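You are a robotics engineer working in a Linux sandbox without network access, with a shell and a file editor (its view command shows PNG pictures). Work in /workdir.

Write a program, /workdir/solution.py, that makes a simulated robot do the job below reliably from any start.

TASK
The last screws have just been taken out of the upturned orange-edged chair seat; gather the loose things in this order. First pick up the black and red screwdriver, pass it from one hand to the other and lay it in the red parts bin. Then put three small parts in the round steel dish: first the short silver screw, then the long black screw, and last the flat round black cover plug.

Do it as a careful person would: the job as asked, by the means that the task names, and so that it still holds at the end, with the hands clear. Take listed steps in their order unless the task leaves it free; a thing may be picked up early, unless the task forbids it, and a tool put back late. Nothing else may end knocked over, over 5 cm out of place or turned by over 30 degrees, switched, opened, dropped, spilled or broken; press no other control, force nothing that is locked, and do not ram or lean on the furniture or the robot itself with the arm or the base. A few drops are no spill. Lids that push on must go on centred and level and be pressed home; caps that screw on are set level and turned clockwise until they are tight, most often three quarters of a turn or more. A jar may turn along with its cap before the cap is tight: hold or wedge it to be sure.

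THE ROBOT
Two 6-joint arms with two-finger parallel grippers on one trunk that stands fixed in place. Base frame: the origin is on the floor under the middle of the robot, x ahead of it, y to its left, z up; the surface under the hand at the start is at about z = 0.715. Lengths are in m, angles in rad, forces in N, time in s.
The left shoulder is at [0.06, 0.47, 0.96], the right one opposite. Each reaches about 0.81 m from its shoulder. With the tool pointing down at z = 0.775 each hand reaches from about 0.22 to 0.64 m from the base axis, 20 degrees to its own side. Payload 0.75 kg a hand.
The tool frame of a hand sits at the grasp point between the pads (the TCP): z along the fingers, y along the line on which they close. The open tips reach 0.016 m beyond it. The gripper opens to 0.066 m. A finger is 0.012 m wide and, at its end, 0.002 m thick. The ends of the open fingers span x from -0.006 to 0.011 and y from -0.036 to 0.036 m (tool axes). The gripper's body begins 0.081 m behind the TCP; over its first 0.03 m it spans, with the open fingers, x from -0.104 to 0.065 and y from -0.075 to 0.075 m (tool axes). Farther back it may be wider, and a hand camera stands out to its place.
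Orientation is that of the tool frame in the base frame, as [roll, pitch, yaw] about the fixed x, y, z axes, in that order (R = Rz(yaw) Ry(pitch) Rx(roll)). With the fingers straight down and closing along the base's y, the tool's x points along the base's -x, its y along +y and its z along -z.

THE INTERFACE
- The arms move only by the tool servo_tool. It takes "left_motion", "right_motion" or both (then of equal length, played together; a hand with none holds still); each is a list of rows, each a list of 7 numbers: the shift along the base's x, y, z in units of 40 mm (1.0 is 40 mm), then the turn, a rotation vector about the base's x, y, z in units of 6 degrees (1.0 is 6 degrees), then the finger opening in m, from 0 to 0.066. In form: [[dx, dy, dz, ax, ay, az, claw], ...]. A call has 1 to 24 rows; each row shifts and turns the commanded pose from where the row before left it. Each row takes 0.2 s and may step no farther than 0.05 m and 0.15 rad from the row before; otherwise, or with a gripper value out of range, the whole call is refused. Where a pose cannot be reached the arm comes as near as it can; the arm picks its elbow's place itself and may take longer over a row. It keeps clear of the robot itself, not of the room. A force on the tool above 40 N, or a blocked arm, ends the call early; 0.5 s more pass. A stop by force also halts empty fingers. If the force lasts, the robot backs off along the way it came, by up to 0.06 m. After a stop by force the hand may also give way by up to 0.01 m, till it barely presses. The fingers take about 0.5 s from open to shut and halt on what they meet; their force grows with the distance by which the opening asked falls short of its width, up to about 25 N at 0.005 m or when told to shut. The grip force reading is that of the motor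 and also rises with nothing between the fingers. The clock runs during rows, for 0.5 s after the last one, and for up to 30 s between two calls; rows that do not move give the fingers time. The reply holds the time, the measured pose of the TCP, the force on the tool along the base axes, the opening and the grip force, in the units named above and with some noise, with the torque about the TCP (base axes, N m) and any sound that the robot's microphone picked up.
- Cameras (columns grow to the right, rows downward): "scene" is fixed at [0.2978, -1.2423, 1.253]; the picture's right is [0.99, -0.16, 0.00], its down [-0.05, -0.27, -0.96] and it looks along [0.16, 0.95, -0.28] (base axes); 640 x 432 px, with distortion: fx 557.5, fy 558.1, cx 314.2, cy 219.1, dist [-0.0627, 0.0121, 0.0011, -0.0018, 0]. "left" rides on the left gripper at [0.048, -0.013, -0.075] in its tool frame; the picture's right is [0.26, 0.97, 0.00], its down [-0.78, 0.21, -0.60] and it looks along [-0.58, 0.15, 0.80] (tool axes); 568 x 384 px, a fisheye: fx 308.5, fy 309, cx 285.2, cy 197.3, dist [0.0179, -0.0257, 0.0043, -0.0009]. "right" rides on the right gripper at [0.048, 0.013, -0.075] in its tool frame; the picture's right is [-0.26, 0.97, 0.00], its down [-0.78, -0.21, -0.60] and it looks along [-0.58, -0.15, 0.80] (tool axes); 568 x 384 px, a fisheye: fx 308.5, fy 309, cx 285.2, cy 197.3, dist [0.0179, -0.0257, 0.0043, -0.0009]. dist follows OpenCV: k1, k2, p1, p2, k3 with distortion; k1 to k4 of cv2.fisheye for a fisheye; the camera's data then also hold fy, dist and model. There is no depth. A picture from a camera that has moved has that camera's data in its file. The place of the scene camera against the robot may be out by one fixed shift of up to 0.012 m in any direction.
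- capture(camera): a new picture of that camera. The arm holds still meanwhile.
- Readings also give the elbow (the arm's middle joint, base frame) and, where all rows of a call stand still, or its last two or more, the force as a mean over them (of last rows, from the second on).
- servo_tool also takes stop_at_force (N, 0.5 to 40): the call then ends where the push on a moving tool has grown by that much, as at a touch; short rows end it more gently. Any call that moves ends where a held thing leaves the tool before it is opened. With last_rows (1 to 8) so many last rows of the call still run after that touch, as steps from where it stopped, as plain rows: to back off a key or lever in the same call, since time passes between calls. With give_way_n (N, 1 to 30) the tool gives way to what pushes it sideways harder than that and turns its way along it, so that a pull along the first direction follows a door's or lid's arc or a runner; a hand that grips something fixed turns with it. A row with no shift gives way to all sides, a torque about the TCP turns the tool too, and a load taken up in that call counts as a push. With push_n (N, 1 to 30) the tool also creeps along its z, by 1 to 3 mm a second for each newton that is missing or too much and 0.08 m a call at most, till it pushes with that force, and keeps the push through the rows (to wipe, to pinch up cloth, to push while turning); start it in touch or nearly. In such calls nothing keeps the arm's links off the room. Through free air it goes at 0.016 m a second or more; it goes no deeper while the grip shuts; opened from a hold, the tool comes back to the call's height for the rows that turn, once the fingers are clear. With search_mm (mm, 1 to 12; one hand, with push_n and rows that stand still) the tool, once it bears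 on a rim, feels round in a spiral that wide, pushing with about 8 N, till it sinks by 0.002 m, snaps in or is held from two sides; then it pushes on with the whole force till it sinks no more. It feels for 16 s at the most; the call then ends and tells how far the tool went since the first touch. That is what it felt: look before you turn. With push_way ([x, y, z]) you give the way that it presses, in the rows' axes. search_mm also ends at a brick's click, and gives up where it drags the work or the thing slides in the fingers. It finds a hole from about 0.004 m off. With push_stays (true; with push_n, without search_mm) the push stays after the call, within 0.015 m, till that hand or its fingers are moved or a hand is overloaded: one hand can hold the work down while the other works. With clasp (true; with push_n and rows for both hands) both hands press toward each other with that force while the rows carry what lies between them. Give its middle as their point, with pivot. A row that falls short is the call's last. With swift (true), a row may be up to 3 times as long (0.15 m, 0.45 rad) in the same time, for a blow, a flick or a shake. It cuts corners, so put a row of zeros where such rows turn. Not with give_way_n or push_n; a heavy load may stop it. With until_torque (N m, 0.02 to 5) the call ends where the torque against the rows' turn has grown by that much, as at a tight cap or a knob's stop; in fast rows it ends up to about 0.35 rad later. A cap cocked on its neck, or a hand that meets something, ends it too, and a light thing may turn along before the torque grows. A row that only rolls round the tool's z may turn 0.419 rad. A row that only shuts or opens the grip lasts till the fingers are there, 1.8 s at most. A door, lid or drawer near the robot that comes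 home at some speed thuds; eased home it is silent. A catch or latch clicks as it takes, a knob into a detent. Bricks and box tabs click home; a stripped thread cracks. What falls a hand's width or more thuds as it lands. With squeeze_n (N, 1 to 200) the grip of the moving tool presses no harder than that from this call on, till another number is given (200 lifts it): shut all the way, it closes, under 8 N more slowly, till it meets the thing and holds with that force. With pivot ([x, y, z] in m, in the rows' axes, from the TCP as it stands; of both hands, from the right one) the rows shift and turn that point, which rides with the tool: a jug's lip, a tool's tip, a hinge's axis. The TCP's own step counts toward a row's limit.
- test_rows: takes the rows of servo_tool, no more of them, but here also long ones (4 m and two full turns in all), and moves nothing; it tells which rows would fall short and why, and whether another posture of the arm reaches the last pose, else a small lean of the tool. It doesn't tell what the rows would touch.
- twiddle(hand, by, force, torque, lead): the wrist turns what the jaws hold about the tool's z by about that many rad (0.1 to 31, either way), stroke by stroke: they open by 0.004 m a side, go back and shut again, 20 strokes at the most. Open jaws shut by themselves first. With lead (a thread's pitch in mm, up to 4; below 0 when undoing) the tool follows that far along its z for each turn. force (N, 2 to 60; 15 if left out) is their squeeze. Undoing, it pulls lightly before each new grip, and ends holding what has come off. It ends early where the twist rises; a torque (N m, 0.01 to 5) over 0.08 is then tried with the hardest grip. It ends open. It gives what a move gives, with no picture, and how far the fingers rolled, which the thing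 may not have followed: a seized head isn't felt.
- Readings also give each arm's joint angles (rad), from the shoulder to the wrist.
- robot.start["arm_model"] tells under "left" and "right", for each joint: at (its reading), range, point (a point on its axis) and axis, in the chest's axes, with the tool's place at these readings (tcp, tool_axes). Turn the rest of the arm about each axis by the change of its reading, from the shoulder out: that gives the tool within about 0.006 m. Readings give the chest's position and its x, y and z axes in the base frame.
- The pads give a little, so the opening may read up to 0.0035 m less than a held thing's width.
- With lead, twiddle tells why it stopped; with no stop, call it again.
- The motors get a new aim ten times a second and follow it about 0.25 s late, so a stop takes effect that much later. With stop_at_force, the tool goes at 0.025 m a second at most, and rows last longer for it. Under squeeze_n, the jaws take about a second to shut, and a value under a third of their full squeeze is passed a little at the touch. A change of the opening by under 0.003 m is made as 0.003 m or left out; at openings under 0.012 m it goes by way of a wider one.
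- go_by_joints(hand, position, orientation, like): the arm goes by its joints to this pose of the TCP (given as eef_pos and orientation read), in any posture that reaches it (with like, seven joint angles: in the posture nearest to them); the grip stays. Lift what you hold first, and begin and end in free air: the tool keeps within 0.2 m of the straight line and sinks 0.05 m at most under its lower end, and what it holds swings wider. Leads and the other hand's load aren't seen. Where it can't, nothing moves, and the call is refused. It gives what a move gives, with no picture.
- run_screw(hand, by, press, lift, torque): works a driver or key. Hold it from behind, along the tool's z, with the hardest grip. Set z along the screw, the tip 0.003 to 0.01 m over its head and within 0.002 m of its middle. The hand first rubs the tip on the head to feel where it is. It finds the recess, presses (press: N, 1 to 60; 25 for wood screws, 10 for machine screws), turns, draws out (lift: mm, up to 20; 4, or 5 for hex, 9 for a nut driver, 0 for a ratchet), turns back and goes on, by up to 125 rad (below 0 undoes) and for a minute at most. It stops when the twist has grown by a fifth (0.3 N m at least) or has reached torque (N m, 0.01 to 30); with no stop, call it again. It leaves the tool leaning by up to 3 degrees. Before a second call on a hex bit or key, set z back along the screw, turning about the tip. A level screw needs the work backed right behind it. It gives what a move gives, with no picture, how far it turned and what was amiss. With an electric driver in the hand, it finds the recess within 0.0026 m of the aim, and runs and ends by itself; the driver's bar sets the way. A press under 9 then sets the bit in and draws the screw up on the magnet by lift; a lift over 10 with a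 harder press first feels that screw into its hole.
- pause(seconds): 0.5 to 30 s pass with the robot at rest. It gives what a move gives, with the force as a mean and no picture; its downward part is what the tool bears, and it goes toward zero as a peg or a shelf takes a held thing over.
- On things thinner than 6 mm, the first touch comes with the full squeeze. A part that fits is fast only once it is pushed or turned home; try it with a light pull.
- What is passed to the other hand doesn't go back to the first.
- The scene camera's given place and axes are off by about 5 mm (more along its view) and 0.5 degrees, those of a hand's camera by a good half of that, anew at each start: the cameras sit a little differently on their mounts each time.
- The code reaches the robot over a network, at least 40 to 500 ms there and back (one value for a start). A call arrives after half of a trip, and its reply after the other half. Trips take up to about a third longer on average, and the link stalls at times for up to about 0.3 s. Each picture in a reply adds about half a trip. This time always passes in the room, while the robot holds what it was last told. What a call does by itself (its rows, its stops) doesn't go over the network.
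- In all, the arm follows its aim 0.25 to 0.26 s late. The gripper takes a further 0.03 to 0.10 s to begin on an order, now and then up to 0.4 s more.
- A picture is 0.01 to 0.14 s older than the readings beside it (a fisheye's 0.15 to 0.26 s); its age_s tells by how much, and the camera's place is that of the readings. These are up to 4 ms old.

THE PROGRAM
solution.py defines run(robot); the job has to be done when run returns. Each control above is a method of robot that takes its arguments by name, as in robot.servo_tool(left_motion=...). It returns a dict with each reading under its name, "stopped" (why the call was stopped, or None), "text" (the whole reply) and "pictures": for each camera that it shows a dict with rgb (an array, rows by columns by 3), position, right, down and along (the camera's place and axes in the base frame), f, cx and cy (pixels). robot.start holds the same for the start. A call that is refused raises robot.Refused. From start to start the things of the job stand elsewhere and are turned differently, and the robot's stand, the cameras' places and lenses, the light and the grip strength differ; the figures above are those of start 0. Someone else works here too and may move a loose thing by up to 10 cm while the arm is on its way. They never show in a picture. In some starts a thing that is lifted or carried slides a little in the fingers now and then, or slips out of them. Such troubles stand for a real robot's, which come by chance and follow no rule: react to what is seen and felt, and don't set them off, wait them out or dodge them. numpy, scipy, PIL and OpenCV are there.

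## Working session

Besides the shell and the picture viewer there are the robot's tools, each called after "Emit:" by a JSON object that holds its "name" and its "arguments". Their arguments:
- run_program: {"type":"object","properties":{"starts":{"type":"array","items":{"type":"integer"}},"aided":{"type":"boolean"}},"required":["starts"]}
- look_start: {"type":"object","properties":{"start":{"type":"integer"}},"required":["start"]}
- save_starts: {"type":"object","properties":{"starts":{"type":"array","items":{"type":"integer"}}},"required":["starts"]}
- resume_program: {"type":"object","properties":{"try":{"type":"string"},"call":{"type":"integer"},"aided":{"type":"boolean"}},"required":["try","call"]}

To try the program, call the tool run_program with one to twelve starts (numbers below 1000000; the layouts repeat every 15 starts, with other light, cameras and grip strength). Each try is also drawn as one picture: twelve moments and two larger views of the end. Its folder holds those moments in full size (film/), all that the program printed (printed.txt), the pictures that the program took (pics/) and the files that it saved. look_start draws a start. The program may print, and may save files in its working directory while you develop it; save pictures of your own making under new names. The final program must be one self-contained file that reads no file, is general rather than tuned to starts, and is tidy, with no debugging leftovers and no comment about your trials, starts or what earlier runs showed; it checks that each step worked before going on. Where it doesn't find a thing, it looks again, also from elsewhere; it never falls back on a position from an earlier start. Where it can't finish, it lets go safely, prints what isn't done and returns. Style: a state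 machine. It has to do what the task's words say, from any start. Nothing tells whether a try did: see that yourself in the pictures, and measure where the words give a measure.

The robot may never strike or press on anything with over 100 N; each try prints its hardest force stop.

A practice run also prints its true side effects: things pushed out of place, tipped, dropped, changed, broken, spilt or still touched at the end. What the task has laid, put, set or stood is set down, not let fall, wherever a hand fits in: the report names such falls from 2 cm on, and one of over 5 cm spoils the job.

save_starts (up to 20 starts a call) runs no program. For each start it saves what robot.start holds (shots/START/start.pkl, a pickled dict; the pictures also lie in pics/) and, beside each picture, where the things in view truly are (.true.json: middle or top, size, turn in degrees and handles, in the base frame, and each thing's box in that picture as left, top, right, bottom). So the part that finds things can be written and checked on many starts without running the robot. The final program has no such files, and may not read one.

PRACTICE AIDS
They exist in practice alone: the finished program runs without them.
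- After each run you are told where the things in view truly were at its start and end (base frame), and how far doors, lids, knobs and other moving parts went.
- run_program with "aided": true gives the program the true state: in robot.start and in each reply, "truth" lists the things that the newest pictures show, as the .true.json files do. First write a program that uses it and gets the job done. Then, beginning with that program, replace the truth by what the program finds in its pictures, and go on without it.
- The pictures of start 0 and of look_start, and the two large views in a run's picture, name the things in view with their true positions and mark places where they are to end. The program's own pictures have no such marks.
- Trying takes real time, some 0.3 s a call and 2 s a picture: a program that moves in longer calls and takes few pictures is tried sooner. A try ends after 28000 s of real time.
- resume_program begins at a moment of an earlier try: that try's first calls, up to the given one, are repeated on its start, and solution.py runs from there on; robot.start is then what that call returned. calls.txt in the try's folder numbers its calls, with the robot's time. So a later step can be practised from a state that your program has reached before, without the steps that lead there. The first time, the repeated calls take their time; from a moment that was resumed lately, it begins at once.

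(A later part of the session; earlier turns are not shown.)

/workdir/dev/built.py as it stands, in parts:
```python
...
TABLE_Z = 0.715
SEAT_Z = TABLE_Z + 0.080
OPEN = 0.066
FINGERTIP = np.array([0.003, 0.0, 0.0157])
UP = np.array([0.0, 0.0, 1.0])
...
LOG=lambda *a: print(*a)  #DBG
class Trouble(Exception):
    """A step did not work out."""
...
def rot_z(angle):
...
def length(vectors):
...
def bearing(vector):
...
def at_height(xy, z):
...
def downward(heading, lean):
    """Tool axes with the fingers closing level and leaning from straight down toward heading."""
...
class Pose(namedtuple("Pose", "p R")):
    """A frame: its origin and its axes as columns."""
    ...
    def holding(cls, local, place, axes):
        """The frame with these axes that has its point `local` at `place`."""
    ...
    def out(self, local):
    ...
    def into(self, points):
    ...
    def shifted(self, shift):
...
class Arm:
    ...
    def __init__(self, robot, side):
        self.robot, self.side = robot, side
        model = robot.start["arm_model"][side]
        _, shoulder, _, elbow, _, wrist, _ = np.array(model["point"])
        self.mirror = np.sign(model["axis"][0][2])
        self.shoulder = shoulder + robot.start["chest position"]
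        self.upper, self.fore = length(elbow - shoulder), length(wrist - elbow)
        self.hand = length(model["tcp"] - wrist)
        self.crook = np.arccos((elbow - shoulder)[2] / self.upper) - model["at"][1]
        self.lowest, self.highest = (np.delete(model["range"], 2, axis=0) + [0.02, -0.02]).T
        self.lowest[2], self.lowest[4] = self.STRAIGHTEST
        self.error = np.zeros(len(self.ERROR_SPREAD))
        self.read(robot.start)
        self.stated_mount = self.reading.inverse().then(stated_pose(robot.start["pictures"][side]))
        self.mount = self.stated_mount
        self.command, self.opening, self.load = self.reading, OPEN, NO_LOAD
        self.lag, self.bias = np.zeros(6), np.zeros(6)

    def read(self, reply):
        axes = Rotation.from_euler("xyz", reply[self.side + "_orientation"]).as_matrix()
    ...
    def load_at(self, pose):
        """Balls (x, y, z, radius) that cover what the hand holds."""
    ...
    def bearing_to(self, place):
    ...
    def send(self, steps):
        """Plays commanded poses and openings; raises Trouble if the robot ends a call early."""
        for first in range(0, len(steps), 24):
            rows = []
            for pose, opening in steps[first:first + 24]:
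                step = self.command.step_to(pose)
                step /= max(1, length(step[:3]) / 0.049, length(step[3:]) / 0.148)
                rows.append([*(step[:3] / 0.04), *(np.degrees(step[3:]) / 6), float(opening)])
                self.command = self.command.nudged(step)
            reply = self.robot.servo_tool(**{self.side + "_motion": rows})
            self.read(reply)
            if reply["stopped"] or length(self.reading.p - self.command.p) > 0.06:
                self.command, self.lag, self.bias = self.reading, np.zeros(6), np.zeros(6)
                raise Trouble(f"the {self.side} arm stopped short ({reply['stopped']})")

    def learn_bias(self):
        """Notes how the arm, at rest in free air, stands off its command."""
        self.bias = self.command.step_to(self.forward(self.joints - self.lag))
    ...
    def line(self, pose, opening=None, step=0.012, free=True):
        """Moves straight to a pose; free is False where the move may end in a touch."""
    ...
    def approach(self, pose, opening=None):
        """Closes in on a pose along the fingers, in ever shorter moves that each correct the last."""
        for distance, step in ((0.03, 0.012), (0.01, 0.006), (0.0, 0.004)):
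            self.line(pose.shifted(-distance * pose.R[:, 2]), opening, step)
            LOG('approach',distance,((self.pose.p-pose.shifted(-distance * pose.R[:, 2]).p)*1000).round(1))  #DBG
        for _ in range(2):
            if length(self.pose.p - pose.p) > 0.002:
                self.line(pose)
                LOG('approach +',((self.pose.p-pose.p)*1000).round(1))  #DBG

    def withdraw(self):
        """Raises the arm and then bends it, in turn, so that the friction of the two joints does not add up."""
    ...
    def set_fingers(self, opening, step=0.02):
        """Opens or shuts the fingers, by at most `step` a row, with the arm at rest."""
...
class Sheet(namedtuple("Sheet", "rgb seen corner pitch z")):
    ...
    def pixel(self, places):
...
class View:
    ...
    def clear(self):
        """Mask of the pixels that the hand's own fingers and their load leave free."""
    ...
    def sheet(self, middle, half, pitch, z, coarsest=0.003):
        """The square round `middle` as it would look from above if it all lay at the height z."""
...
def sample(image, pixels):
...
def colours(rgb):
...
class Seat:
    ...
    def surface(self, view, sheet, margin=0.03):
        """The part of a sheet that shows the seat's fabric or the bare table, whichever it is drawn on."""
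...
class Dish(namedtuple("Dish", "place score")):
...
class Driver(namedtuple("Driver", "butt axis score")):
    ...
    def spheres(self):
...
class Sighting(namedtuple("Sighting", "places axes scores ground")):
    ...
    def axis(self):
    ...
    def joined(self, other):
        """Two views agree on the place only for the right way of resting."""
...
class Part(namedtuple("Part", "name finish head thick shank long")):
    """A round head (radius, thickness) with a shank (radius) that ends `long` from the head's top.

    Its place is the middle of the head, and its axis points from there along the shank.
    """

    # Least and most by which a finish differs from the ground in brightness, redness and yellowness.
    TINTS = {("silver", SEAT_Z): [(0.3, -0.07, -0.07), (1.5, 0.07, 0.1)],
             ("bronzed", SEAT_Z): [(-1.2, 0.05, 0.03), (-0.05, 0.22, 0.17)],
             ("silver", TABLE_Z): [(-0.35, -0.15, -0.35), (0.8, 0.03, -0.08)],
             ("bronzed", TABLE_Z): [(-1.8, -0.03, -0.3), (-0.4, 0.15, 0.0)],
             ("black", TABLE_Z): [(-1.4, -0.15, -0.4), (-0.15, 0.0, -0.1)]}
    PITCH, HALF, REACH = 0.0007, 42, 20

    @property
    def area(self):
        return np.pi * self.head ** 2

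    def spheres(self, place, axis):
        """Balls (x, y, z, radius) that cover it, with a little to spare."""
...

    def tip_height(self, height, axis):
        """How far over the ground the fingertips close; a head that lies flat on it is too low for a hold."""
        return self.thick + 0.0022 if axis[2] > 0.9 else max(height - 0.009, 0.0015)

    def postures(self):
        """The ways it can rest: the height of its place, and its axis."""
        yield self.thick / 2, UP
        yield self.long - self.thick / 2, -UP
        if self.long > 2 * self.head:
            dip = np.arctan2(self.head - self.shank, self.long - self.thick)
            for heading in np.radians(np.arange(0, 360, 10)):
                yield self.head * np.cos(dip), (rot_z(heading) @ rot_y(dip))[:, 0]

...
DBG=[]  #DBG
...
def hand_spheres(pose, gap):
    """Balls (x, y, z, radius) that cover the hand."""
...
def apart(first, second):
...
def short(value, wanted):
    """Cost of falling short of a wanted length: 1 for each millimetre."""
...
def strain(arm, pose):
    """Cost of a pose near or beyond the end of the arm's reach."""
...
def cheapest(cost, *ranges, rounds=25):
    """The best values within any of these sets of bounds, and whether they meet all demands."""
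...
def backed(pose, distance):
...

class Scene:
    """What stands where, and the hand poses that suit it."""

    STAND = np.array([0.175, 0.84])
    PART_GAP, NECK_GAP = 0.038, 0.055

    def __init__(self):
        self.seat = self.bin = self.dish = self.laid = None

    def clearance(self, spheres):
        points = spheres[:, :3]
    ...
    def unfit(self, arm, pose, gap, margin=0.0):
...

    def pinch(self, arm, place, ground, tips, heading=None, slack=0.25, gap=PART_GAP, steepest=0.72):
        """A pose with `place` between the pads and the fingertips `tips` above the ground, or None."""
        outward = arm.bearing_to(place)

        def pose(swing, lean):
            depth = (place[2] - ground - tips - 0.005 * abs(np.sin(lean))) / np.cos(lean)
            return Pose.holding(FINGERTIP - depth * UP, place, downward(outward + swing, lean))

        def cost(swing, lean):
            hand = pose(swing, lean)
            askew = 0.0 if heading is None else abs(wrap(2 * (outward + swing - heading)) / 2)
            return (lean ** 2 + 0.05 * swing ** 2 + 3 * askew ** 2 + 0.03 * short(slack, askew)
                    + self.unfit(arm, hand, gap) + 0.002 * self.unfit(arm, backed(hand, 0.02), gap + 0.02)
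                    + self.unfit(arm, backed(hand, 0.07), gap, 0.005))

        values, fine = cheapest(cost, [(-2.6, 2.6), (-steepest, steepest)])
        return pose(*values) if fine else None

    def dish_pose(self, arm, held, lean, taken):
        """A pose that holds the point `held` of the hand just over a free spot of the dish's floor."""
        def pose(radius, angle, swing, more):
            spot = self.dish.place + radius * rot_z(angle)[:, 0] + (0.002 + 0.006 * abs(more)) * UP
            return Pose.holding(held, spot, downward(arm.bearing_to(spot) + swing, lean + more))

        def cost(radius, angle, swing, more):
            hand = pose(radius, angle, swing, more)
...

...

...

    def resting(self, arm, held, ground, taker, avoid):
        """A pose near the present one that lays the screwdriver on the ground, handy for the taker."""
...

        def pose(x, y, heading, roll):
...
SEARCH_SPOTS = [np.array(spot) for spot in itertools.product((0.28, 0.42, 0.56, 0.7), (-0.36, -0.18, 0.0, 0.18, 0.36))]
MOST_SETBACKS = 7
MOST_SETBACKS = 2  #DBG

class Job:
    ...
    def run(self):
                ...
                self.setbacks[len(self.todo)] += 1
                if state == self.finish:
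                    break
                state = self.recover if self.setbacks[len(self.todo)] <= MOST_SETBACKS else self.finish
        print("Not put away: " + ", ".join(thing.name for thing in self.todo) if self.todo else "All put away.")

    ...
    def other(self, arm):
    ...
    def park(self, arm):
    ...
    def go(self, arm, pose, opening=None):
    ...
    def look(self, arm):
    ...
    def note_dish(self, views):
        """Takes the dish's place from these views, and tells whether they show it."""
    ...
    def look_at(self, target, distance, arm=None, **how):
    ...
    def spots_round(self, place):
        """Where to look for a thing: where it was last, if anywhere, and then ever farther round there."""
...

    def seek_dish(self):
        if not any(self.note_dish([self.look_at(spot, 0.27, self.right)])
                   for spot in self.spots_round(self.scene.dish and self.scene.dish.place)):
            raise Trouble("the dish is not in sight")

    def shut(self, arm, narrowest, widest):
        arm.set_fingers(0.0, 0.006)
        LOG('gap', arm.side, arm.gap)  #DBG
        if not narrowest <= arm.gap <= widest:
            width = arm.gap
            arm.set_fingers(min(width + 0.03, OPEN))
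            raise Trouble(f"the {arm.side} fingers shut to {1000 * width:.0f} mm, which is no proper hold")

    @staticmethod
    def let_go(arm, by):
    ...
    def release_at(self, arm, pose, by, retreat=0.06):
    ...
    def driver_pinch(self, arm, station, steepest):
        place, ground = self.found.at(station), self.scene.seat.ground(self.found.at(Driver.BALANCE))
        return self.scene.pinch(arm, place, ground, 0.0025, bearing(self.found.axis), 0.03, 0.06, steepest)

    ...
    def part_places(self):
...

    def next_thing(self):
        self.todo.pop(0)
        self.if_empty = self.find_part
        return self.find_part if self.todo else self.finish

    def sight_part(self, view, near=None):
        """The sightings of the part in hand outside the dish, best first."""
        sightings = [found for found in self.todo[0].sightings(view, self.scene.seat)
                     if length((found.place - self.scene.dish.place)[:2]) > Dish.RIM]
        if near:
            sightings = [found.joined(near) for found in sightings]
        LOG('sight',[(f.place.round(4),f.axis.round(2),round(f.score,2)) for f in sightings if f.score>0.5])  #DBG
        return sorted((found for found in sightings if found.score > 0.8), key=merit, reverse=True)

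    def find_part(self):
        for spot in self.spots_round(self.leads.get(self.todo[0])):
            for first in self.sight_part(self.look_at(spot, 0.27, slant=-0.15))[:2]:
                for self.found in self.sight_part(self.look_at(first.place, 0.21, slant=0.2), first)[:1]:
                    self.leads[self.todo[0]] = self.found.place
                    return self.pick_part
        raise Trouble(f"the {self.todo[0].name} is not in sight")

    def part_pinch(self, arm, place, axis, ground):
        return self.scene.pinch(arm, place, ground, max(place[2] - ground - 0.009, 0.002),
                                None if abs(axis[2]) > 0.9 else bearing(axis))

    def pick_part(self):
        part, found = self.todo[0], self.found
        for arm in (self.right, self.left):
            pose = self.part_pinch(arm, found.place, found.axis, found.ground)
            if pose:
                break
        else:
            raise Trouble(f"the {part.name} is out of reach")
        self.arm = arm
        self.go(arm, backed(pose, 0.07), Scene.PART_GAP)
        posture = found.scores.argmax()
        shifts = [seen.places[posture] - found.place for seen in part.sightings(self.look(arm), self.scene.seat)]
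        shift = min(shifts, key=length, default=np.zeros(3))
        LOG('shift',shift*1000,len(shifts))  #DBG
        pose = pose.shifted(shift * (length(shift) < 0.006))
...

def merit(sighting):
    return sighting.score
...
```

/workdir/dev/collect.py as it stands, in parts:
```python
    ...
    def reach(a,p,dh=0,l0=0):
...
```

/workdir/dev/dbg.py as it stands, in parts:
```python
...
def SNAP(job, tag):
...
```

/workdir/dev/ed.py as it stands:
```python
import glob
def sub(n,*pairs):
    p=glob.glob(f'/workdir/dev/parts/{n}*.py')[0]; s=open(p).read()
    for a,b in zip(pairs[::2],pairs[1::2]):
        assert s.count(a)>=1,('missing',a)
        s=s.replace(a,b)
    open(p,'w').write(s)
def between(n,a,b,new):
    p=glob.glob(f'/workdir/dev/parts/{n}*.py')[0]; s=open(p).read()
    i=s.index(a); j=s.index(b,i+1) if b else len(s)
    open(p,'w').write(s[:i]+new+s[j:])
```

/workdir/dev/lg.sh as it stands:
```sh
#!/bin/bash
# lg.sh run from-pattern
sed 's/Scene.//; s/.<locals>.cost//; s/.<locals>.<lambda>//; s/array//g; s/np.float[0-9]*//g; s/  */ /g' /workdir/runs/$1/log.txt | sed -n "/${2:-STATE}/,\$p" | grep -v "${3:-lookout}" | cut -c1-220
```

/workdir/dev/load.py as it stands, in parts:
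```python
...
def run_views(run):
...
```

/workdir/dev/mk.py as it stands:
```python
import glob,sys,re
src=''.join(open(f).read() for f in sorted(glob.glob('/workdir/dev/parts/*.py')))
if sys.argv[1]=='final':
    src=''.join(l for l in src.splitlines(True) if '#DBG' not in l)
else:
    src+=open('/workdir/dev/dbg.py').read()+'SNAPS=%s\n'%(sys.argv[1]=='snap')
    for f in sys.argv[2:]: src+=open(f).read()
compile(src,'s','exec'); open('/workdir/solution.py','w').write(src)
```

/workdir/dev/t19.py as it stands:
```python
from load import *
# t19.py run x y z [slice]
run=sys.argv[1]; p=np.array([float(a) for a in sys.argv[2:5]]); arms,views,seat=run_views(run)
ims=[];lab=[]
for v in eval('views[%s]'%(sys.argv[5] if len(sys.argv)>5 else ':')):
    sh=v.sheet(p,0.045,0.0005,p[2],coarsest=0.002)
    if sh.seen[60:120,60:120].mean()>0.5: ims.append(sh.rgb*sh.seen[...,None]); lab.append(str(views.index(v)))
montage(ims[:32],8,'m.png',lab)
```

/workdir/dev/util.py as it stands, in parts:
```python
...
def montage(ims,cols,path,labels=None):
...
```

View /workdir/dev/m.png

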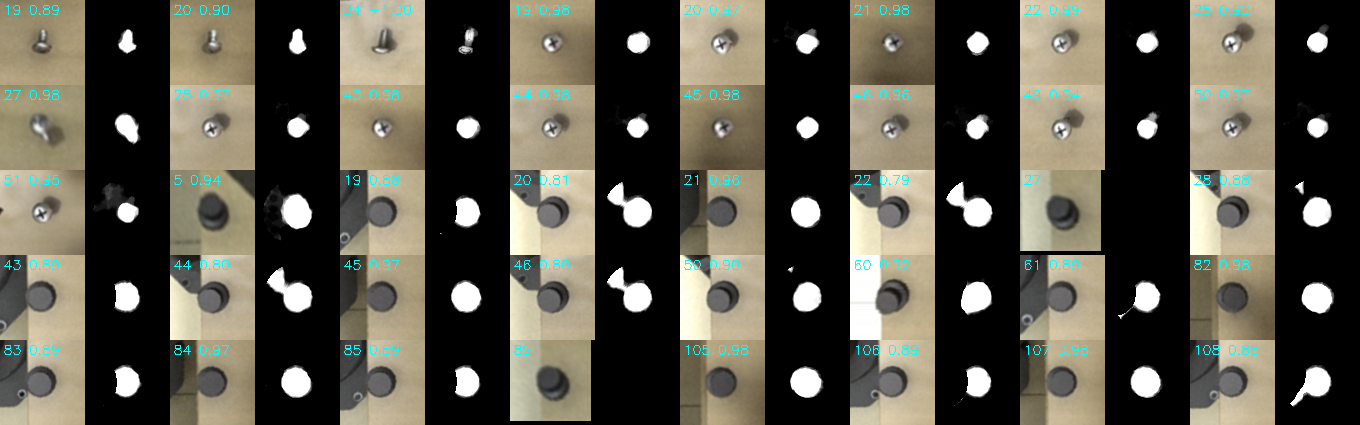

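```bash
cd /workdir/dev && export OMP_NUM_THREADS=1 && cat > e6.py <<'E'
from ed import *
between('40','    def tip_height(','    def postures','''    def handhold(self, found):
        """The point to pinch, the fingertips' height over the ground, and the heading to pinch across."""
        if abs(found.axis[2]) < 0.9:
            return found.place, 0.0015, bearing(found.axis)
        return at_height(found.place, found.ground + self.long - 0.002), self.thick + 0.0022, None

''')
sub('40','[(-0.35, -0.15, -0.35), (0.8, 0.03, -0.08)]','[(-0.6, -0.15, -0.35), (0.8, 0.03, -0.06)]')
sub('10','''        for _ in range(2):
            if length(self.pose.p - pose.p) > 0.002:''','''        for _ in range(3):
            if length((self.pose.p - pose.p) / [0.0022, 0.0022, 0.0013]) > 1:''')
between('50','    def pinch(','        def cost(swing, lean):','''    def pinch(self, arm, ground, place, tips, heading, slack=0.25, gap=PART_GAP, steepest=0.72):
        """A pose with `place` between the pads and the fingertips `tips` above the ground, or None."""
        outward = arm.bearing_to(place)

        def pose(swing, lean):
            aside = 0.003 * np.sin(lean)
            depth = (place[2] - ground - tips - (0.005 - abs(aside)) * abs(np.sin(lean))) / np.cos(lean)
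            return Pose.holding(FINGERTIP + [aside, 0.0, -depth], place, downward(outward + swing, lean))

''')
between('50','    def dish_pose(','    def resting(','''    def dish_pose(self, arm, hold):
        """A pose that holds a small part just over a free spot of the dish's floor."""
        taken = self.dish.place + np.vstack([self.contents[::7], UP]) + 0.008 * UP
        taken = np.column_stack([taken, np.zeros(len(taken))])

        def pose(radius, angle, swing, more):
            return hold.over(arm, self.dish.place + radius * rot_z(angle)[:, 0] + 0.002 * UP, swing, more)

        def cost(radius, angle, swing, more):
            hand = pose(radius, angle, swing, more)
            load = arm.load_at(hand)
            outermost = (length((load[:, :3] - self.dish.place)[:, :2]) + load[:, 3]).max()
            return (0.05 * short(apart(np.vstack([hand_spheres(hand, 0.03), load]), taken), 0.008)
                    + 0.2 * short(Dish.FLOOR - 0.006, outermost) + 100 * (radius - 0.02) ** 2 + 0.05 * swing ** 2
                    + more ** 2 + self.unfit(arm, hand, 0.034) + self.unfit(arm, hand.shifted(0.04 * UP), 0.034))

        values, fine = cheapest(cost, [(0, 0.027), (-np.pi, np.pi), (-1.5, 1.5), (-0.6, 0.6)])
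        if not fine:
            raise Trouble("the dish is out of reach")
        return pose(*values)

    def relay_pose(self, giver, hold, taker, views):
        """A pose in which the giver sets a small part down on bare table within the taker's reach."""
        sheets = [view.sheet((0.4, 0.0), 0.3, 0.003, TABLE_Z) for view in views]
        seen = np.array([sheet.seen & self.seat.surface(view, sheet, 0.0) for view, sheet in zip(views, sheets)])
        wood = (seen & [colours(sheet.rgb).wood for sheet in sheets]).sum(0) > 0.6 * seen.sum(0)
        room = cv2.distanceTransform(wood.astype(np.uint8), cv2.DIST_L2, 5) * sheets[0].pitch

        def pose(x, y, swing, more):
            return hold.over(giver, np.array([x, y, TABLE_Z + 0.001]), swing, more)

        def cost(x, y, swing, more):
            hand, spot = pose(x, y, swing, more), np.array([[x, y, TABLE_Z]])
            free = min(sample(room, sheets[0].pixel(spot))[0], length(spot[0] - self.dish.place) - Dish.RIM)
            return (0.03 * short(free, 0.065) + 0.05 * swing ** 2 + more ** 2 + self.unfit(giver, hand, 0.034)
                    + strain(taker, Pose.holding(FINGERTIP, spot[0], downward(taker.bearing_to(spot[0]), 0.0))))

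        values, fine = cheapest(cost, [(0.24, 0.55), (-0.2, 0.1), (-1.0, 1.0), (-0.5, 0.7)], rounds=40)
        if not fine:
            raise Trouble("there is no bare spot that both hands reach")
        return pose(*values)

''')
sub('50','class Scene:','''class Hold(namedtuple("Hold", "foot lean")):
    """How a small part was taken: the point of the hand that was on the ground below it, and the hand's lean."""

    def over(self, arm, spot, swing, more):
        """The pose that stands it on a spot, with the hand swung about the vertical and leaning more."""
        axes = downward(arm.bearing_to(spot) + swing, self.lean + more)
        return Pose.holding(self.foot, spot + 0.006 * abs(more) * UP, axes)


class Scene:''','        self.seat = self.bin = self.dish = self.laid = None\n','        self.seat = self.bin = self.dish = self.laid = None\n        self.contents = np.zeros((0, 3))\n')
sub('60','self.scene.pinch(arm, place, ground, 0.0025,','self.scene.pinch(arm, ground, place, 0.0025,')
between('60','    def seek_dish(','    def shut(','''    def seek_dish(self):
        """Finds the dish and returns a view that is aimed at it."""
        for spot in self.spots_round(self.scene.dish and self.scene.dish.place):
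            for _ in range(3):
                view = self.look_at(spot, 0.25, self.right)
                if not self.note_dish([view]):
                    break
                if length(self.scene.dish.place - spot) < 0.02:
                    return view
                spot = self.scene.dish.place
        raise Trouble("the dish is not in sight")

''')
between('60','    def next_thing(','def merit','''    def next_thing(self):
        self.todo.pop(0)
        self.if_empty = self.find_part
        return self.find_part if self.todo else self.finish

    def sight_part(self, view):
        """The sightings, outside the dish, of the part whose turn it is."""
        return [found for found in self.todo[0].sightings(view, self.scene.seat)
                if length((found.place - self.scene.dish.place)[:2]) > Dish.RIM]

    def find_part(self):
        """Looks from several sides until two views agree on where the part is and how it rests."""
        part, slants = self.todo[0], itertools.cycle((-0.15, 0.2, -0.4, 0.4))
        for spot in self.spots_round(self.leads.get(part)):
            earlier = []
            for slant in itertools.islice(slants, 4):
                sightings = self.sight_part(self.look_at(spot, 0.21 if earlier else 0.27, slant=slant))
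                LOG('sight',[(f.place.round(4),f.axis.round(2),round(f.score,2)) for f in sightings])  #DBG
                self.found = max((new.joined(old) for new in sightings for old in earlier), key=merit, default=None)
                if self.found and self.found.score > 0.8:
                    LOG('joined',self.found.place,self.found.axis,self.found.score)  #DBG
                    self.leads[part] = self.found.place
                    return self.pick_part
                best = max(sightings, key=merit, default=None)
                if best and best.score > 0.75:
                    spot, earlier = best.place, earlier + sightings
                elif not earlier:
                    break
        raise Trouble(f"the {part.name} is not in sight")

    def pick_part(self):
        part, found = self.todo[0], self.found
        for arm in (self.right, self.left):
            pose = self.scene.pinch(arm, found.ground, *part.handhold(found))
            if pose:
                break
        else:
            raise Trouble(f"the {part.name} is out of reach")
        self.arm = arm
        self.go(arm, backed(pose, 0.07), Scene.PART_GAP)
        shift = self.last_look(arm)
        place, pose = found.place + shift, pose.shifted(shift)
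        arm.approach(pose)
        SNAP(self,'pre-pinch')  #DBG
        self.shut(arm, 0.0015, 2 * part.head + 0.004)
        if found.axis[2] > 0.9 and arm.gap > part.head + part.shank - 0.001:
            # The very tips have caught the head, which lies flat on the ground: take the shank instead.
            arm.set_fingers(Scene.PART_GAP)
            arm.approach(pose.shifted(0.0015 * UP))
            self.shut(arm, 0.0015, 2 * part.head + 0.004)
        self.held = Hold(arm.pose.into(at_height(place, found.ground)) * [1, 0, 1], np.arcsin(-pose.R[2, 0]))
        arm.load = part.spheres(arm.pose.into(place) * [1, 0, 1], found.axis @ pose.R)
        self.if_holding = self.lay_part if arm is self.right else self.bring_nearer
        arm.line(backed(pose, 0.02).shifted(0.015 * UP))
        SNAP(self,'lifted')  #DBG
        return self.if_holding

    def last_look(self, arm):
        """By how much the hand, just short of the part, sees it off its place."""
        posture = self.found.scores.argmax()
        shifts = [seen.places[posture] - self.found.place for seen in self.sight_part(self.look(arm)) if seen.score > 0.8]
        shift = min(shifts, key=length, default=np.zeros(3))
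        LOG('shift',shift*1000,len(shifts))  #DBG
        if length(shift) > 0.008:
            self.leads[self.todo[0]] = self.found.place + shift
            raise Trouble(f"the {self.todo[0].name} is no longer where it was")
        return shift

    def set_down(self, pose):
        self.arm.line(pose.shifted(0.02 * UP))
        self.arm.line(pose.shifted(0.008 * UP), step=0.004)
        self.leads[self.todo[0]] = pose.out(self.held.foot)
        self.release_at(self.arm, pose, 0.014)

    def bring_nearer(self):
        """The left hand cannot reach the dish, so it sets the part down where the right one can."""
        pose = self.scene.relay_pose(self.left, self.held, self.right, self.calibration.views)
        self.go(self.left, pose.shifted(HOVER))
        self.set_down(pose)
        return self.find_part

    def lay_part(self):
        scene, arm = self.scene, self.arm
        expected, pose = scene.dish.place, scene.dish_pose(arm, self.held)
        self.if_empty = self.check_part
        self.go(arm, pose.shifted(HOVER))
        if not self.note_dish([self.look(arm)]):
            self.seek_dish()
            self.go(arm, pose.shifted(HOVER))
        if length(scene.dish.place - expected) > 0.01:
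            raise Trouble("the dish is no longer where it was")
        self.set_down(pose.shifted(scene.dish.place - expected))
        return self.check_part

    def check_part(self):
        part, view = self.todo[0], self.seek_dish()
        contents = self.scene.dish.contents(view)
        LOG('contents',len(self.scene.contents),len(contents))  #DBG
        if (len(contents) - len(self.scene.contents)) * Dish.PITCH ** 2 < 0.35 * part.area:
            self.if_empty = self.find_part
            raise Trouble(f"the {part.name} is not in the dish")
        self.scene.contents = contents
        return self.next_thing()

    def recover(self):
        """Gets the hands into free air and takes the job up again where it stands."""
        reply = self.robot.pause(seconds=0.5)
        for arm in (self.other(self.arm), self.arm):
            arm.read(reply)
            if len(arm.load) and arm.gap < 0.001:
                self.leads[self.todo[0]] = arm.pose.p
            if arm.opening == 0 and (arm.gap < 0.001 or not len(arm.load)):
                self.let_go(arm, 0.02)
            if arm.halted:
                if not len(arm.load):
                    with suppress(Trouble):
                        arm.line(backed(arm.pose, 0.05))
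                arm.withdraw()
        return self.if_holding if len(self.arm.load) else self.if_empty

    def give_up(self):
        """Sets down whatever is still in a hand."""
        self.recover()
        arm = self.arm
        if len(arm.load):
            if self.todo[0] is Driver:
                pose = self.scene.resting(arm, self.held, SEAT_Z, arm, self.part_places())
            else:
                pose = self.scene.relay_pose(arm, self.held, arm, self.calibration.views)
            self.go(arm, pose.shifted(HOVER))
            self.release_at(arm, pose, 0.025)
        return self.finish

    def finish(self):
        for arm in (self.arm, self.other(self.arm)):
            self.park(arm)


''')
sub('60','''                if state == self.finish:
                    break
                state = self.recover if self.setbacks[len(self.todo)] <= MOST_SETBACKS else self.finish
''','''                retry = self.recover if self.setbacks[len(self.todo)] <= MOST_SETBACKS else self.give_up
                state = {self.give_up: self.finish, self.finish: None}.get(state, retry)
''','MOST_SETBACKS = 7\n','HOVER = 0.035 * UP\nMOST_SETBACKS = 7\n','MOST_SETBACKS = 2  #DBG','MOST_SETBACKS = 4  #DBG',
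'''            arm.set_fingers(min(width + 0.03, OPEN))
''','''            arm.set_fingers(min(width + 0.03, OPEN))
            arm.line(backed(arm.pose, 0.06))
''')
sub('10','''        self.lag, self.bias = np.zeros(6), np.zeros(6)

''','''        self.lag, self.bias, self.halted = np.zeros(6), np.zeros(6), False

''','''            if reply["stopped"] or length(self.reading.p - self.command.p) > 0.06:
''','''            self.halted = bool(reply["stopped"]) or length(self.reading.p - self.command.p) > 0.06
            if self.halted:
''','''({reply['stopped']})")
''','''({reply['stopped']})")
            if len(self.load) and self.gap < 0.001:
                raise Trouble(f"the {self.side} hand has lost what it held")
''')
E
python e6.py && python mk.py log && cat > t22.py <<'E'
from load import *
from built import *
ims=[];lab=[]
for run in sys.argv[1:]:
  arms,views,seat=run_views(run)
  for v in views:
    if len(v.load): continue
    d=Dish.sightings(v,seat)
    if not d or length(d[0].place-v.camera.p)>0.3 or d[0].score<0.7: continue
    S.DBG.clear(); c=d[0].contents(v); rgb,m=S.DBG[-1]
    if v.sheet(d[0].place,0.04,0.002,Dish.FLOOR_Z).seen.mean()<0.95: continue
    ims.append(np.hstack([rgb,np.dstack([m*255]*3).astype(np.uint8)])); lab.append('%s %d %.2f %d'%(run[9:],views.index(v),d[0].score,len(c)))
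montage(ims,6,'m.png',lab)
E
python t22.py 015_start9 015_start1
```

```text
(no output)
```

View /workdir/dev/m.png

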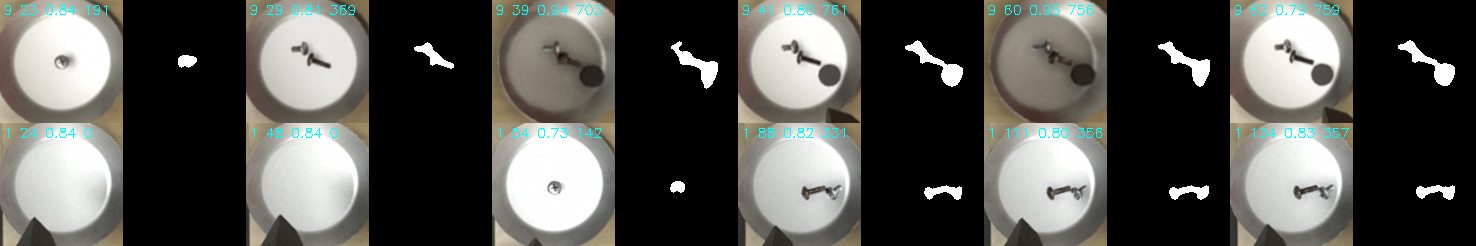

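```bash
cd /workdir/dev && cat > e7.py <<'E'
from ed import *
sub('60','''            self.seek_dish()
            self.go(arm, pose.shifted(HOVER))
''','''            self.seek_dish()
''','''        self.arm.line(pose.shifted(0.02 * UP))
''','''        self.go(self.arm, pose.shifted(0.02 * UP))
''','''            arm.read(reply)
            if len(arm.load) and''','''            arm.read(reply)
            halted = arm.halted
            if len(arm.load) and''','            if arm.halted:\n','            if halted:\n')
E
python e7.py && python mk.py log
```

```text
(no output)
```

Emit:
{"name": "run_program", "arguments": {"starts": [0,1,2,3]}}

```text
start 0: the program ran to its end; ended at 1335 s after 411 calls; force stops 0; side effects: none; picture: runs/017_start0/film.png
truly, at the start (base frame, m): cross-head screwdriver middle [0.61, 0.218, 0.808], turned -172.0 degrees; parts bin middle [0.678, -0.238, 0.777], turned -153.0 degrees; short screw middle [0.444, 0.15, 0.802], turned -90.0 degrees; parts dish middle [0.358, -0.21, 0.727], turned 178.0 degrees; long screw middle [0.463, 0.03, 0.8], turned -90.0 degrees; cover plug middle [0.323, -0.032, 0.719], turned -94.0 degrees; front left wheel pair middle [0.45, 0.868, 0.964], turned to 0.0 degrees (shut 0.0, open 360.0); castor middle [0.473, 0.884, 0.965], turned -70.0 degrees; front right wheel pair middle [0.366, 0.982, 0.964], turned to 0.0 degrees (shut 0.0, open 360.0); castor middle [0.393, 0.975, 0.965], turned -120.0 degrees; washer middle [0.344, -0.3, 0.716], turned -90.0 degrees; front right castor hole middle [0.687, 0.853, 0.981], turned to 0.0 degrees (shut 0.0, open 360.0)
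truly, at the end (base frame, m): cross-head screwdriver middle [0.695, -0.194, 0.808], turned 31.0 degrees; parts bin middle [0.678, -0.238, 0.778], turned -153.0 degrees; short screw middle [0.345, -0.049, 0.72], turned -120.0 degrees; parts dish middle [0.358, -0.21, 0.727], turned 178.0 degrees; long screw middle [0.463, 0.03, 0.8], turned -90.0 degrees; cover plug middle [0.323, -0.032, 0.719], turned -94.0 degrees; washer middle [0.344, -0.3, 0.716], turned -90.0 degrees; back left armrest hole middle [0.566, 0.322, 0.787], slid to -0.0 (shut 0.0, open 0.0)
truly, parts that move: front left wheel pair turns from 0 (shut) to 360 (open) degrees: 0 at the start, 0 to 0 on the way, 0 at the end; front right wheel pair turns from 0 (shut) to 360 (open) degrees: 0 at the start, 0 to 0 on the way, 0 at the end; front right castor hole turns from 0 (shut) to 360 (open) degrees: 0 at the start, 0 to 0 on the way, 0 at the end; front left armrest hole slides from 0 (shut) to 0 (open) mm: -0 at the start, -0 to -0 on the way, -0 at the end; front right plate hole slides from 0 (shut) to 0 (open) mm: -0 at the start, -0 to -0 on the way, -0 at the end; front right armrest hole slides from 0 (shut) to 0 (open) mm: -0 at the start, -0 to -0 on the way, -0 at the end; back right armrest hole slides from 0 (shut) to 0 (open) mm: -0 at the start, -0 to -0 on the way, -0 at the end; front left plate hole slides from 0 (shut) to 0 (open) mm: -0 at the start, -0 to -0 on the way, -0 at the end
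find_part: the short silver screw is not in sight
find_part: the short silver screw is not in sight
find_part: the short silver screw is not in sight
find_part: the short silver screw is not in sight
find_part: the short silver screw is not in sight
Not put away: short silver screw, long black screw, cover plug

start 1: the program ran to its end; ended at 397 s after 147 calls; force stops 0; side effects: none; picture: runs/017_start1/film.png
truly, at the start (base frame, m): cross-head screwdriver middle [0.616, 0.259, 0.808], turned -172.0 degrees; parts bin middle [0.767, -0.244, 0.777], turned 22.0 degrees; short screw middle [0.45, 0.191, 0.802], turned -90.0 degrees; parts dish middle [0.299, -0.155, 0.727], turned 31.0 degrees; long screw middle [0.469, 0.071, 0.8], turned -90.0 degrees; cover plug middle [0.25, 0.011, 0.719], turned 92.0 degrees; front left wheel pair middle [0.4, 1.018, 0.964], turned to 0.0 degrees (shut 0.0, open 360.0); castor middle [0.423, 1.034, 0.965], turned -70.0 degrees; washer middle [0.35, -0.259, 0.716], turned -90.0 degrees; front right castor hole middle [0.637, 1.003, 0.981], turned to 0.0 degrees (shut 0.0, open 360.0); castor middle [0.343, 1.125, 0.965], turned -120.0 degrees; front right wheel pair middle [0.316, 1.132, 0.964], turned to 0.0 degrees (shut 0.0, open 360.0)
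truly, at the end (base frame, m): cross-head screwdriver middle [0.79, -0.192, 0.811], turned 25.0 degrees; parts bin middle [0.768, -0.244, 0.778], turned 22.0 degrees; short screw middle [0.328, -0.137, 0.724], turned -3.0 degrees; parts dish middle [0.298, -0.157, 0.727], turned 31.0 degrees; long screw middle [0.289, -0.134, 0.724], turned -14.0 degrees; cover plug middle [0.288, -0.174, 0.723], turned 103.0 degrees; front left armrest hole middle [0.408, 0.307, 0.787], slid to -0.0 (shut 0.0, open 0.0); front left plate hole middle [0.498, 0.269, 0.787], slid to -0.0 (shut 0.0, open 0.0); washer middle [0.35, -0.259, 0.716], turned -90.0 degrees; seat plate middle [0.645, -0.535, 0.746], turned -90.0 degrees; tilt tension knob middle [0.697, -0.535, 0.764], turned to 0.0 degrees (shut 0.0, open 720.0); front right plate hole middle [0.498, 0.133, 0.787], slid to -0.0 (shut 0.0, open 0.0); height lever middle [0.6, -0.716, 0.746], turned to -0.0 degrees (shut 0.0, open 6.0); front right armrest hole middle [0.408, 0.095, 0.787], slid to -0.0 (shut 0.0, open 0.0)
truly, parts that move: front left wheel pair turns from 0 (shut) to 360 (open) degrees: 0 at the start, 0 to 0 on the way, 0 at the end; front right castor hole turns from 0 (shut) to 360 (open) degrees: 0 at the start, 0 to 0 on the way, 0 at the end; front right wheel pair turns from 0 (shut) to 360 (open) degrees: 0 at the start, 0 to 0 on the way, 0 at the end; tilt tension knob turns from 0 (shut) to 720 (open) degrees: 0 at the start, 0 to 0 on the way, 0 at the end; front right plate hole slides from 0 (shut) to 0 (open) mm: -0 at the start, -0 to -0 on the way, -0 at the end; front left armrest hole slides from 0 (shut) to 0 (open) mm: -0 at the start, -0 to -0 on the way, -0 at the end; front right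 armrest hole slides from 0 (shut) to 0 (open) mm: -0 at the start, -0 to -0 on the way, -0 at the end; front left plate hole slides from 0 (shut) to 0 (open) mm: -0 at the start, -0 to -0 on the way, -0 at the end
All put away.

start 2: the program ran to its end; ended at 334 s after 123 calls; force stops 0; side effects: none; picture: runs/017_start2/film.png
truly, at the start (base frame, m): cross-head screwdriver middle [0.566, 0.181, 0.808], turned -172.0 degrees; parts bin middle [0.643, -0.264, 0.777], turned -68.0 degrees; short screw middle [0.4, 0.113, 0.802], turned -90.0 degrees; parts dish middle [0.343, -0.197, 0.727], turned 89.0 degrees; long screw middle [0.419, -0.007, 0.8], turned -90.0 degrees; cover plug middle [0.264, -0.029, 0.719], turned -162.0 degrees; front left wheel pair middle [0.35, 0.868, 0.964], turned to 0.0 degrees (shut 0.0, open 360.0); castor middle [0.373, 0.883, 0.965], turned -70.0 degrees; front right castor hole middle [0.587, 0.853, 0.981], turned to 0.0 degrees (shut 0.0, open 360.0); washer middle [0.3, -0.337, 0.716], turned -90.0 degrees; castor middle [0.293, 0.975, 0.965], turned -120.0 degrees; front right wheel pair middle [0.266, 0.982, 0.964], turned to 0.0 degrees (shut 0.0, open 360.0); front right armrest hole middle [0.358, 0.017, 0.787], slid to -0.0 (shut 0.0, open 0.0)
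truly, at the end (base frame, m): cross-head screwdriver middle [0.619, -0.259, 0.761], turned -164.0 degrees; parts bin middle [0.643, -0.264, 0.778], turned -68.0 degrees; short screw middle [0.324, -0.223, 0.724], turned 93.0 degrees; parts dish middle [0.343, -0.197, 0.727], turned 89.0 degrees; long screw middle [0.343, -0.172, 0.724], turned -47.0 degrees; cover plug middle [0.359, -0.209, 0.723], turned 179.0 degrees; washer middle [0.3, -0.337, 0.716], turned -90.0 degrees; back left armrest hole middle [0.522, 0.285, 0.787], slid to -0.0 (shut 0.0, open 0.0); front left wheel pair middle [0.35, 0.868, 0.964], turned to 0.0 degrees (shut 0.0, open 360.0); castor middle [0.373, 0.883, 0.965], turned -70.0 degrees; seat plate middle [0.595, -0.685, 0.746], turned -90.0 degrees; tilt tension knob middle [0.647, -0.685, 0.764], turned to 0.0 degrees (shut 0.0, open 720.0)
truly, parts that move: front left wheel pair turns from 0 (shut) to 360 (open) degrees: 0 at the start, 0 to 0 on the way, 0 at the end; front right castor hole turns from 0 (shut) to 360 (open) degrees: 0 at the start, 0 to 0 on the way, 0 at the end; front right wheel pair turns from 0 (shut) to 360 (open) degrees: 0 at the start, 0 to 0 on the way, 0 at the end; front right armrest hole slides from 0 (shut) to 0 (open) mm: -0 at the start, -0 to -0 on the way, -0 at the end; front left plate hole slides from 0 (shut) to 0 (open) mm: -0 at the start, -0 to -0 on the way, -0 at the end; front left armrest hole slides from 0 (shut) to 0 (open) mm: -0 at the start, -0 to -0 on the way, -0 at the end; front right plate hole slides from 0 (shut) to 0 (open) mm: -0 at the start, -0 to -0 on the way, -0 at the end; back right armrest hole slides from 0 (shut) to 0 (open) mm: -0 at the start, -0 to -0 on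 the way, -0 at the end
All put away.

start 3: the program ran to its end; ended at 439 s after 157 calls; force stops 0; side effects: none; picture: runs/017_start3/film.png
truly, at the start (base frame, m): cross-head screwdriver middle [0.616, 0.212, 0.808], turned -172.0 degrees; parts bin middle [0.679, -0.298, 0.777], turned 31.0 degrees; short screw middle [0.45, 0.144, 0.802], turned -90.0 degrees; parts dish middle [0.423, -0.173, 0.727], turned 117.0 degrees; long screw middle [0.469, 0.024, 0.8], turned -90.0 degrees; cover plug middle [0.338, -0.055, 0.719], turned -173.0 degrees; front left wheel pair middle [0.4, 0.918, 0.964], turned to 0.0 degrees (shut 0.0, open 360.0); castor middle [0.423, 0.933, 0.965], turned -70.0 degrees; front right castor hole middle [0.637, 0.903, 0.981], turned to 0.0 degrees (shut 0.0, open 360.0); castor middle [0.343, 1.025, 0.965], turned -120.0 degrees; front right wheel pair middle [0.316, 1.032, 0.964], turned to 0.0 degrees (shut 0.0, open 360.0); washer middle [0.35, -0.306, 0.716], turned -90.0 degrees
truly, at the end (base frame, m): cross-head screwdriver middle [0.708, -0.28, 0.808], turned 32.0 degrees; parts bin middle [0.679, -0.298, 0.778], turned 31.0 degrees; short screw middle [0.433, -0.214, 0.727], turned 152.0 degrees; parts dish middle [0.423, -0.173, 0.727], turned 117.0 degrees; long screw middle [0.451, -0.165, 0.724], turned -21.0 degrees; cover plug middle [0.413, -0.156, 0.723], turned 171.0 degrees; front left armrest hole middle [0.408, 0.26, 0.787], slid to -0.0 (shut 0.0, open 0.0); washer middle [0.35, -0.306, 0.716], turned -90.0 degrees; back left armrest hole middle [0.572, 0.316, 0.787], slid to -0.0 (shut 0.0, open 0.0); front left plate hole middle [0.498, 0.222, 0.787], slid to -0.0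 (shut 0.0, open 0.0); seat plate middle [0.645, -0.635, 0.746], turned -90.0 degrees
truly, parts that move: front left wheel pair turns from 0 (shut) to 360 (open) degrees: 0 at the start, 0 to 0 on the way, 0 at the end; front right castor hole turns from 0 (shut) to 360 (open) degrees: 0 at the start, 0 to 0 on the way, 0 at the end; front right wheel pair turns from 0 (shut) to 360 (open) degrees: 0 at the start, 0 to 0 on the way, 0 at the end; front left armrest hole slides from 0 (shut) to 0 (open) mm: -0 at the start, -0 to -0 on the way, -0 at the end; front right plate hole slides from 0 (shut) to 0 (open) mm: -0 at the start, -0 to -0 on the way, -0 at the end; front right armrest hole slides from 0 (shut) to 0 (open) mm: -0 at the start, -0 to -0 on the way, -0 at the end; back right armrest hole slides from 0 (shut) to 0 (open) mm: -0 at the start, -0 to -0 on the way, -0 at the end; front left plate hole slides from 0 (shut) to 0 (open) mm: -0 at the start, -0 to -0 on the way, -0 at the end
All put away.
```

```bash
cd /workdir/dev && export OMP_NUM_THREADS=1 && ./lg.sh 017_start0 "STATE find_part" "lookout\|approach" | head -30 | cut -c1-200; python t19.py 017_start0 0.335 -0.043 0.72 :50
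```

```text
[63 233] STATE find_part
[66 242] sight [(([0.4426, 0.1512, 0.797 ]), ([0., 0., 1.]), (0.94))]
[68 246] sight [(([0.4453, 0.1548, 0.797 ]), ([0., 0., 1.]), (0.97))]
[68 246] joined [0.4422 0.1534 0.809 ] [-0. -0. -1.] 0.9155107704169622
[68 246] STATE pick_part
[68 246] cheapest pinch 36.64 [-0.002 0.72 ] 728
[68 246] cheapest pinch 0.0 [-0.045 -0.004] 196
[70 251] shift [-0.0154 0.4902 0. ] 1
[76 265] gap left 0.0124
[77 268] STATE bring_nearer
[77 268] cheapest relay_pose 0.25 [ 0.381 -0.078 0.169 0.324] 1344
[81 278] release err [ 0.7796 -0.6529 2.599 ]
[83 284] STATE find_part
[87 297] sight []
[89 301] sight []
[91 305] sight []
[93 310] sight []
[95 315] sight [(([ 0.3489, -0.0504, 0.7215]), ([-0.73, 0.61, -0.32]), (0.67))]
[98 326] sight []
[101 337] sight []
[104 347] sight []
[106 352] sight [(([0.2592, 0.1994, 0.7215]), ([-0.73, 0.61, -0.32]), (0.82))]
[108 356] sight [(([ 0.3495, -0.0506, 0.7215]), ([-0.61, 0.73, -0.32]), (0.82)), (([0.1929, 0.1814, 0.7215]), ([ 0.61, -0.73, -0.32]), (0.68))]
[111 367] sight [(([ 0.3495, -0.0509, 0.7215]), ([-0.61, 0.73, -0.32]), (0.71))]
[113 372] sight []
[115 377] sight []
[117 382] sight []
[120 390] sight []
[122 396] sight []
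[125 407] sight []
```

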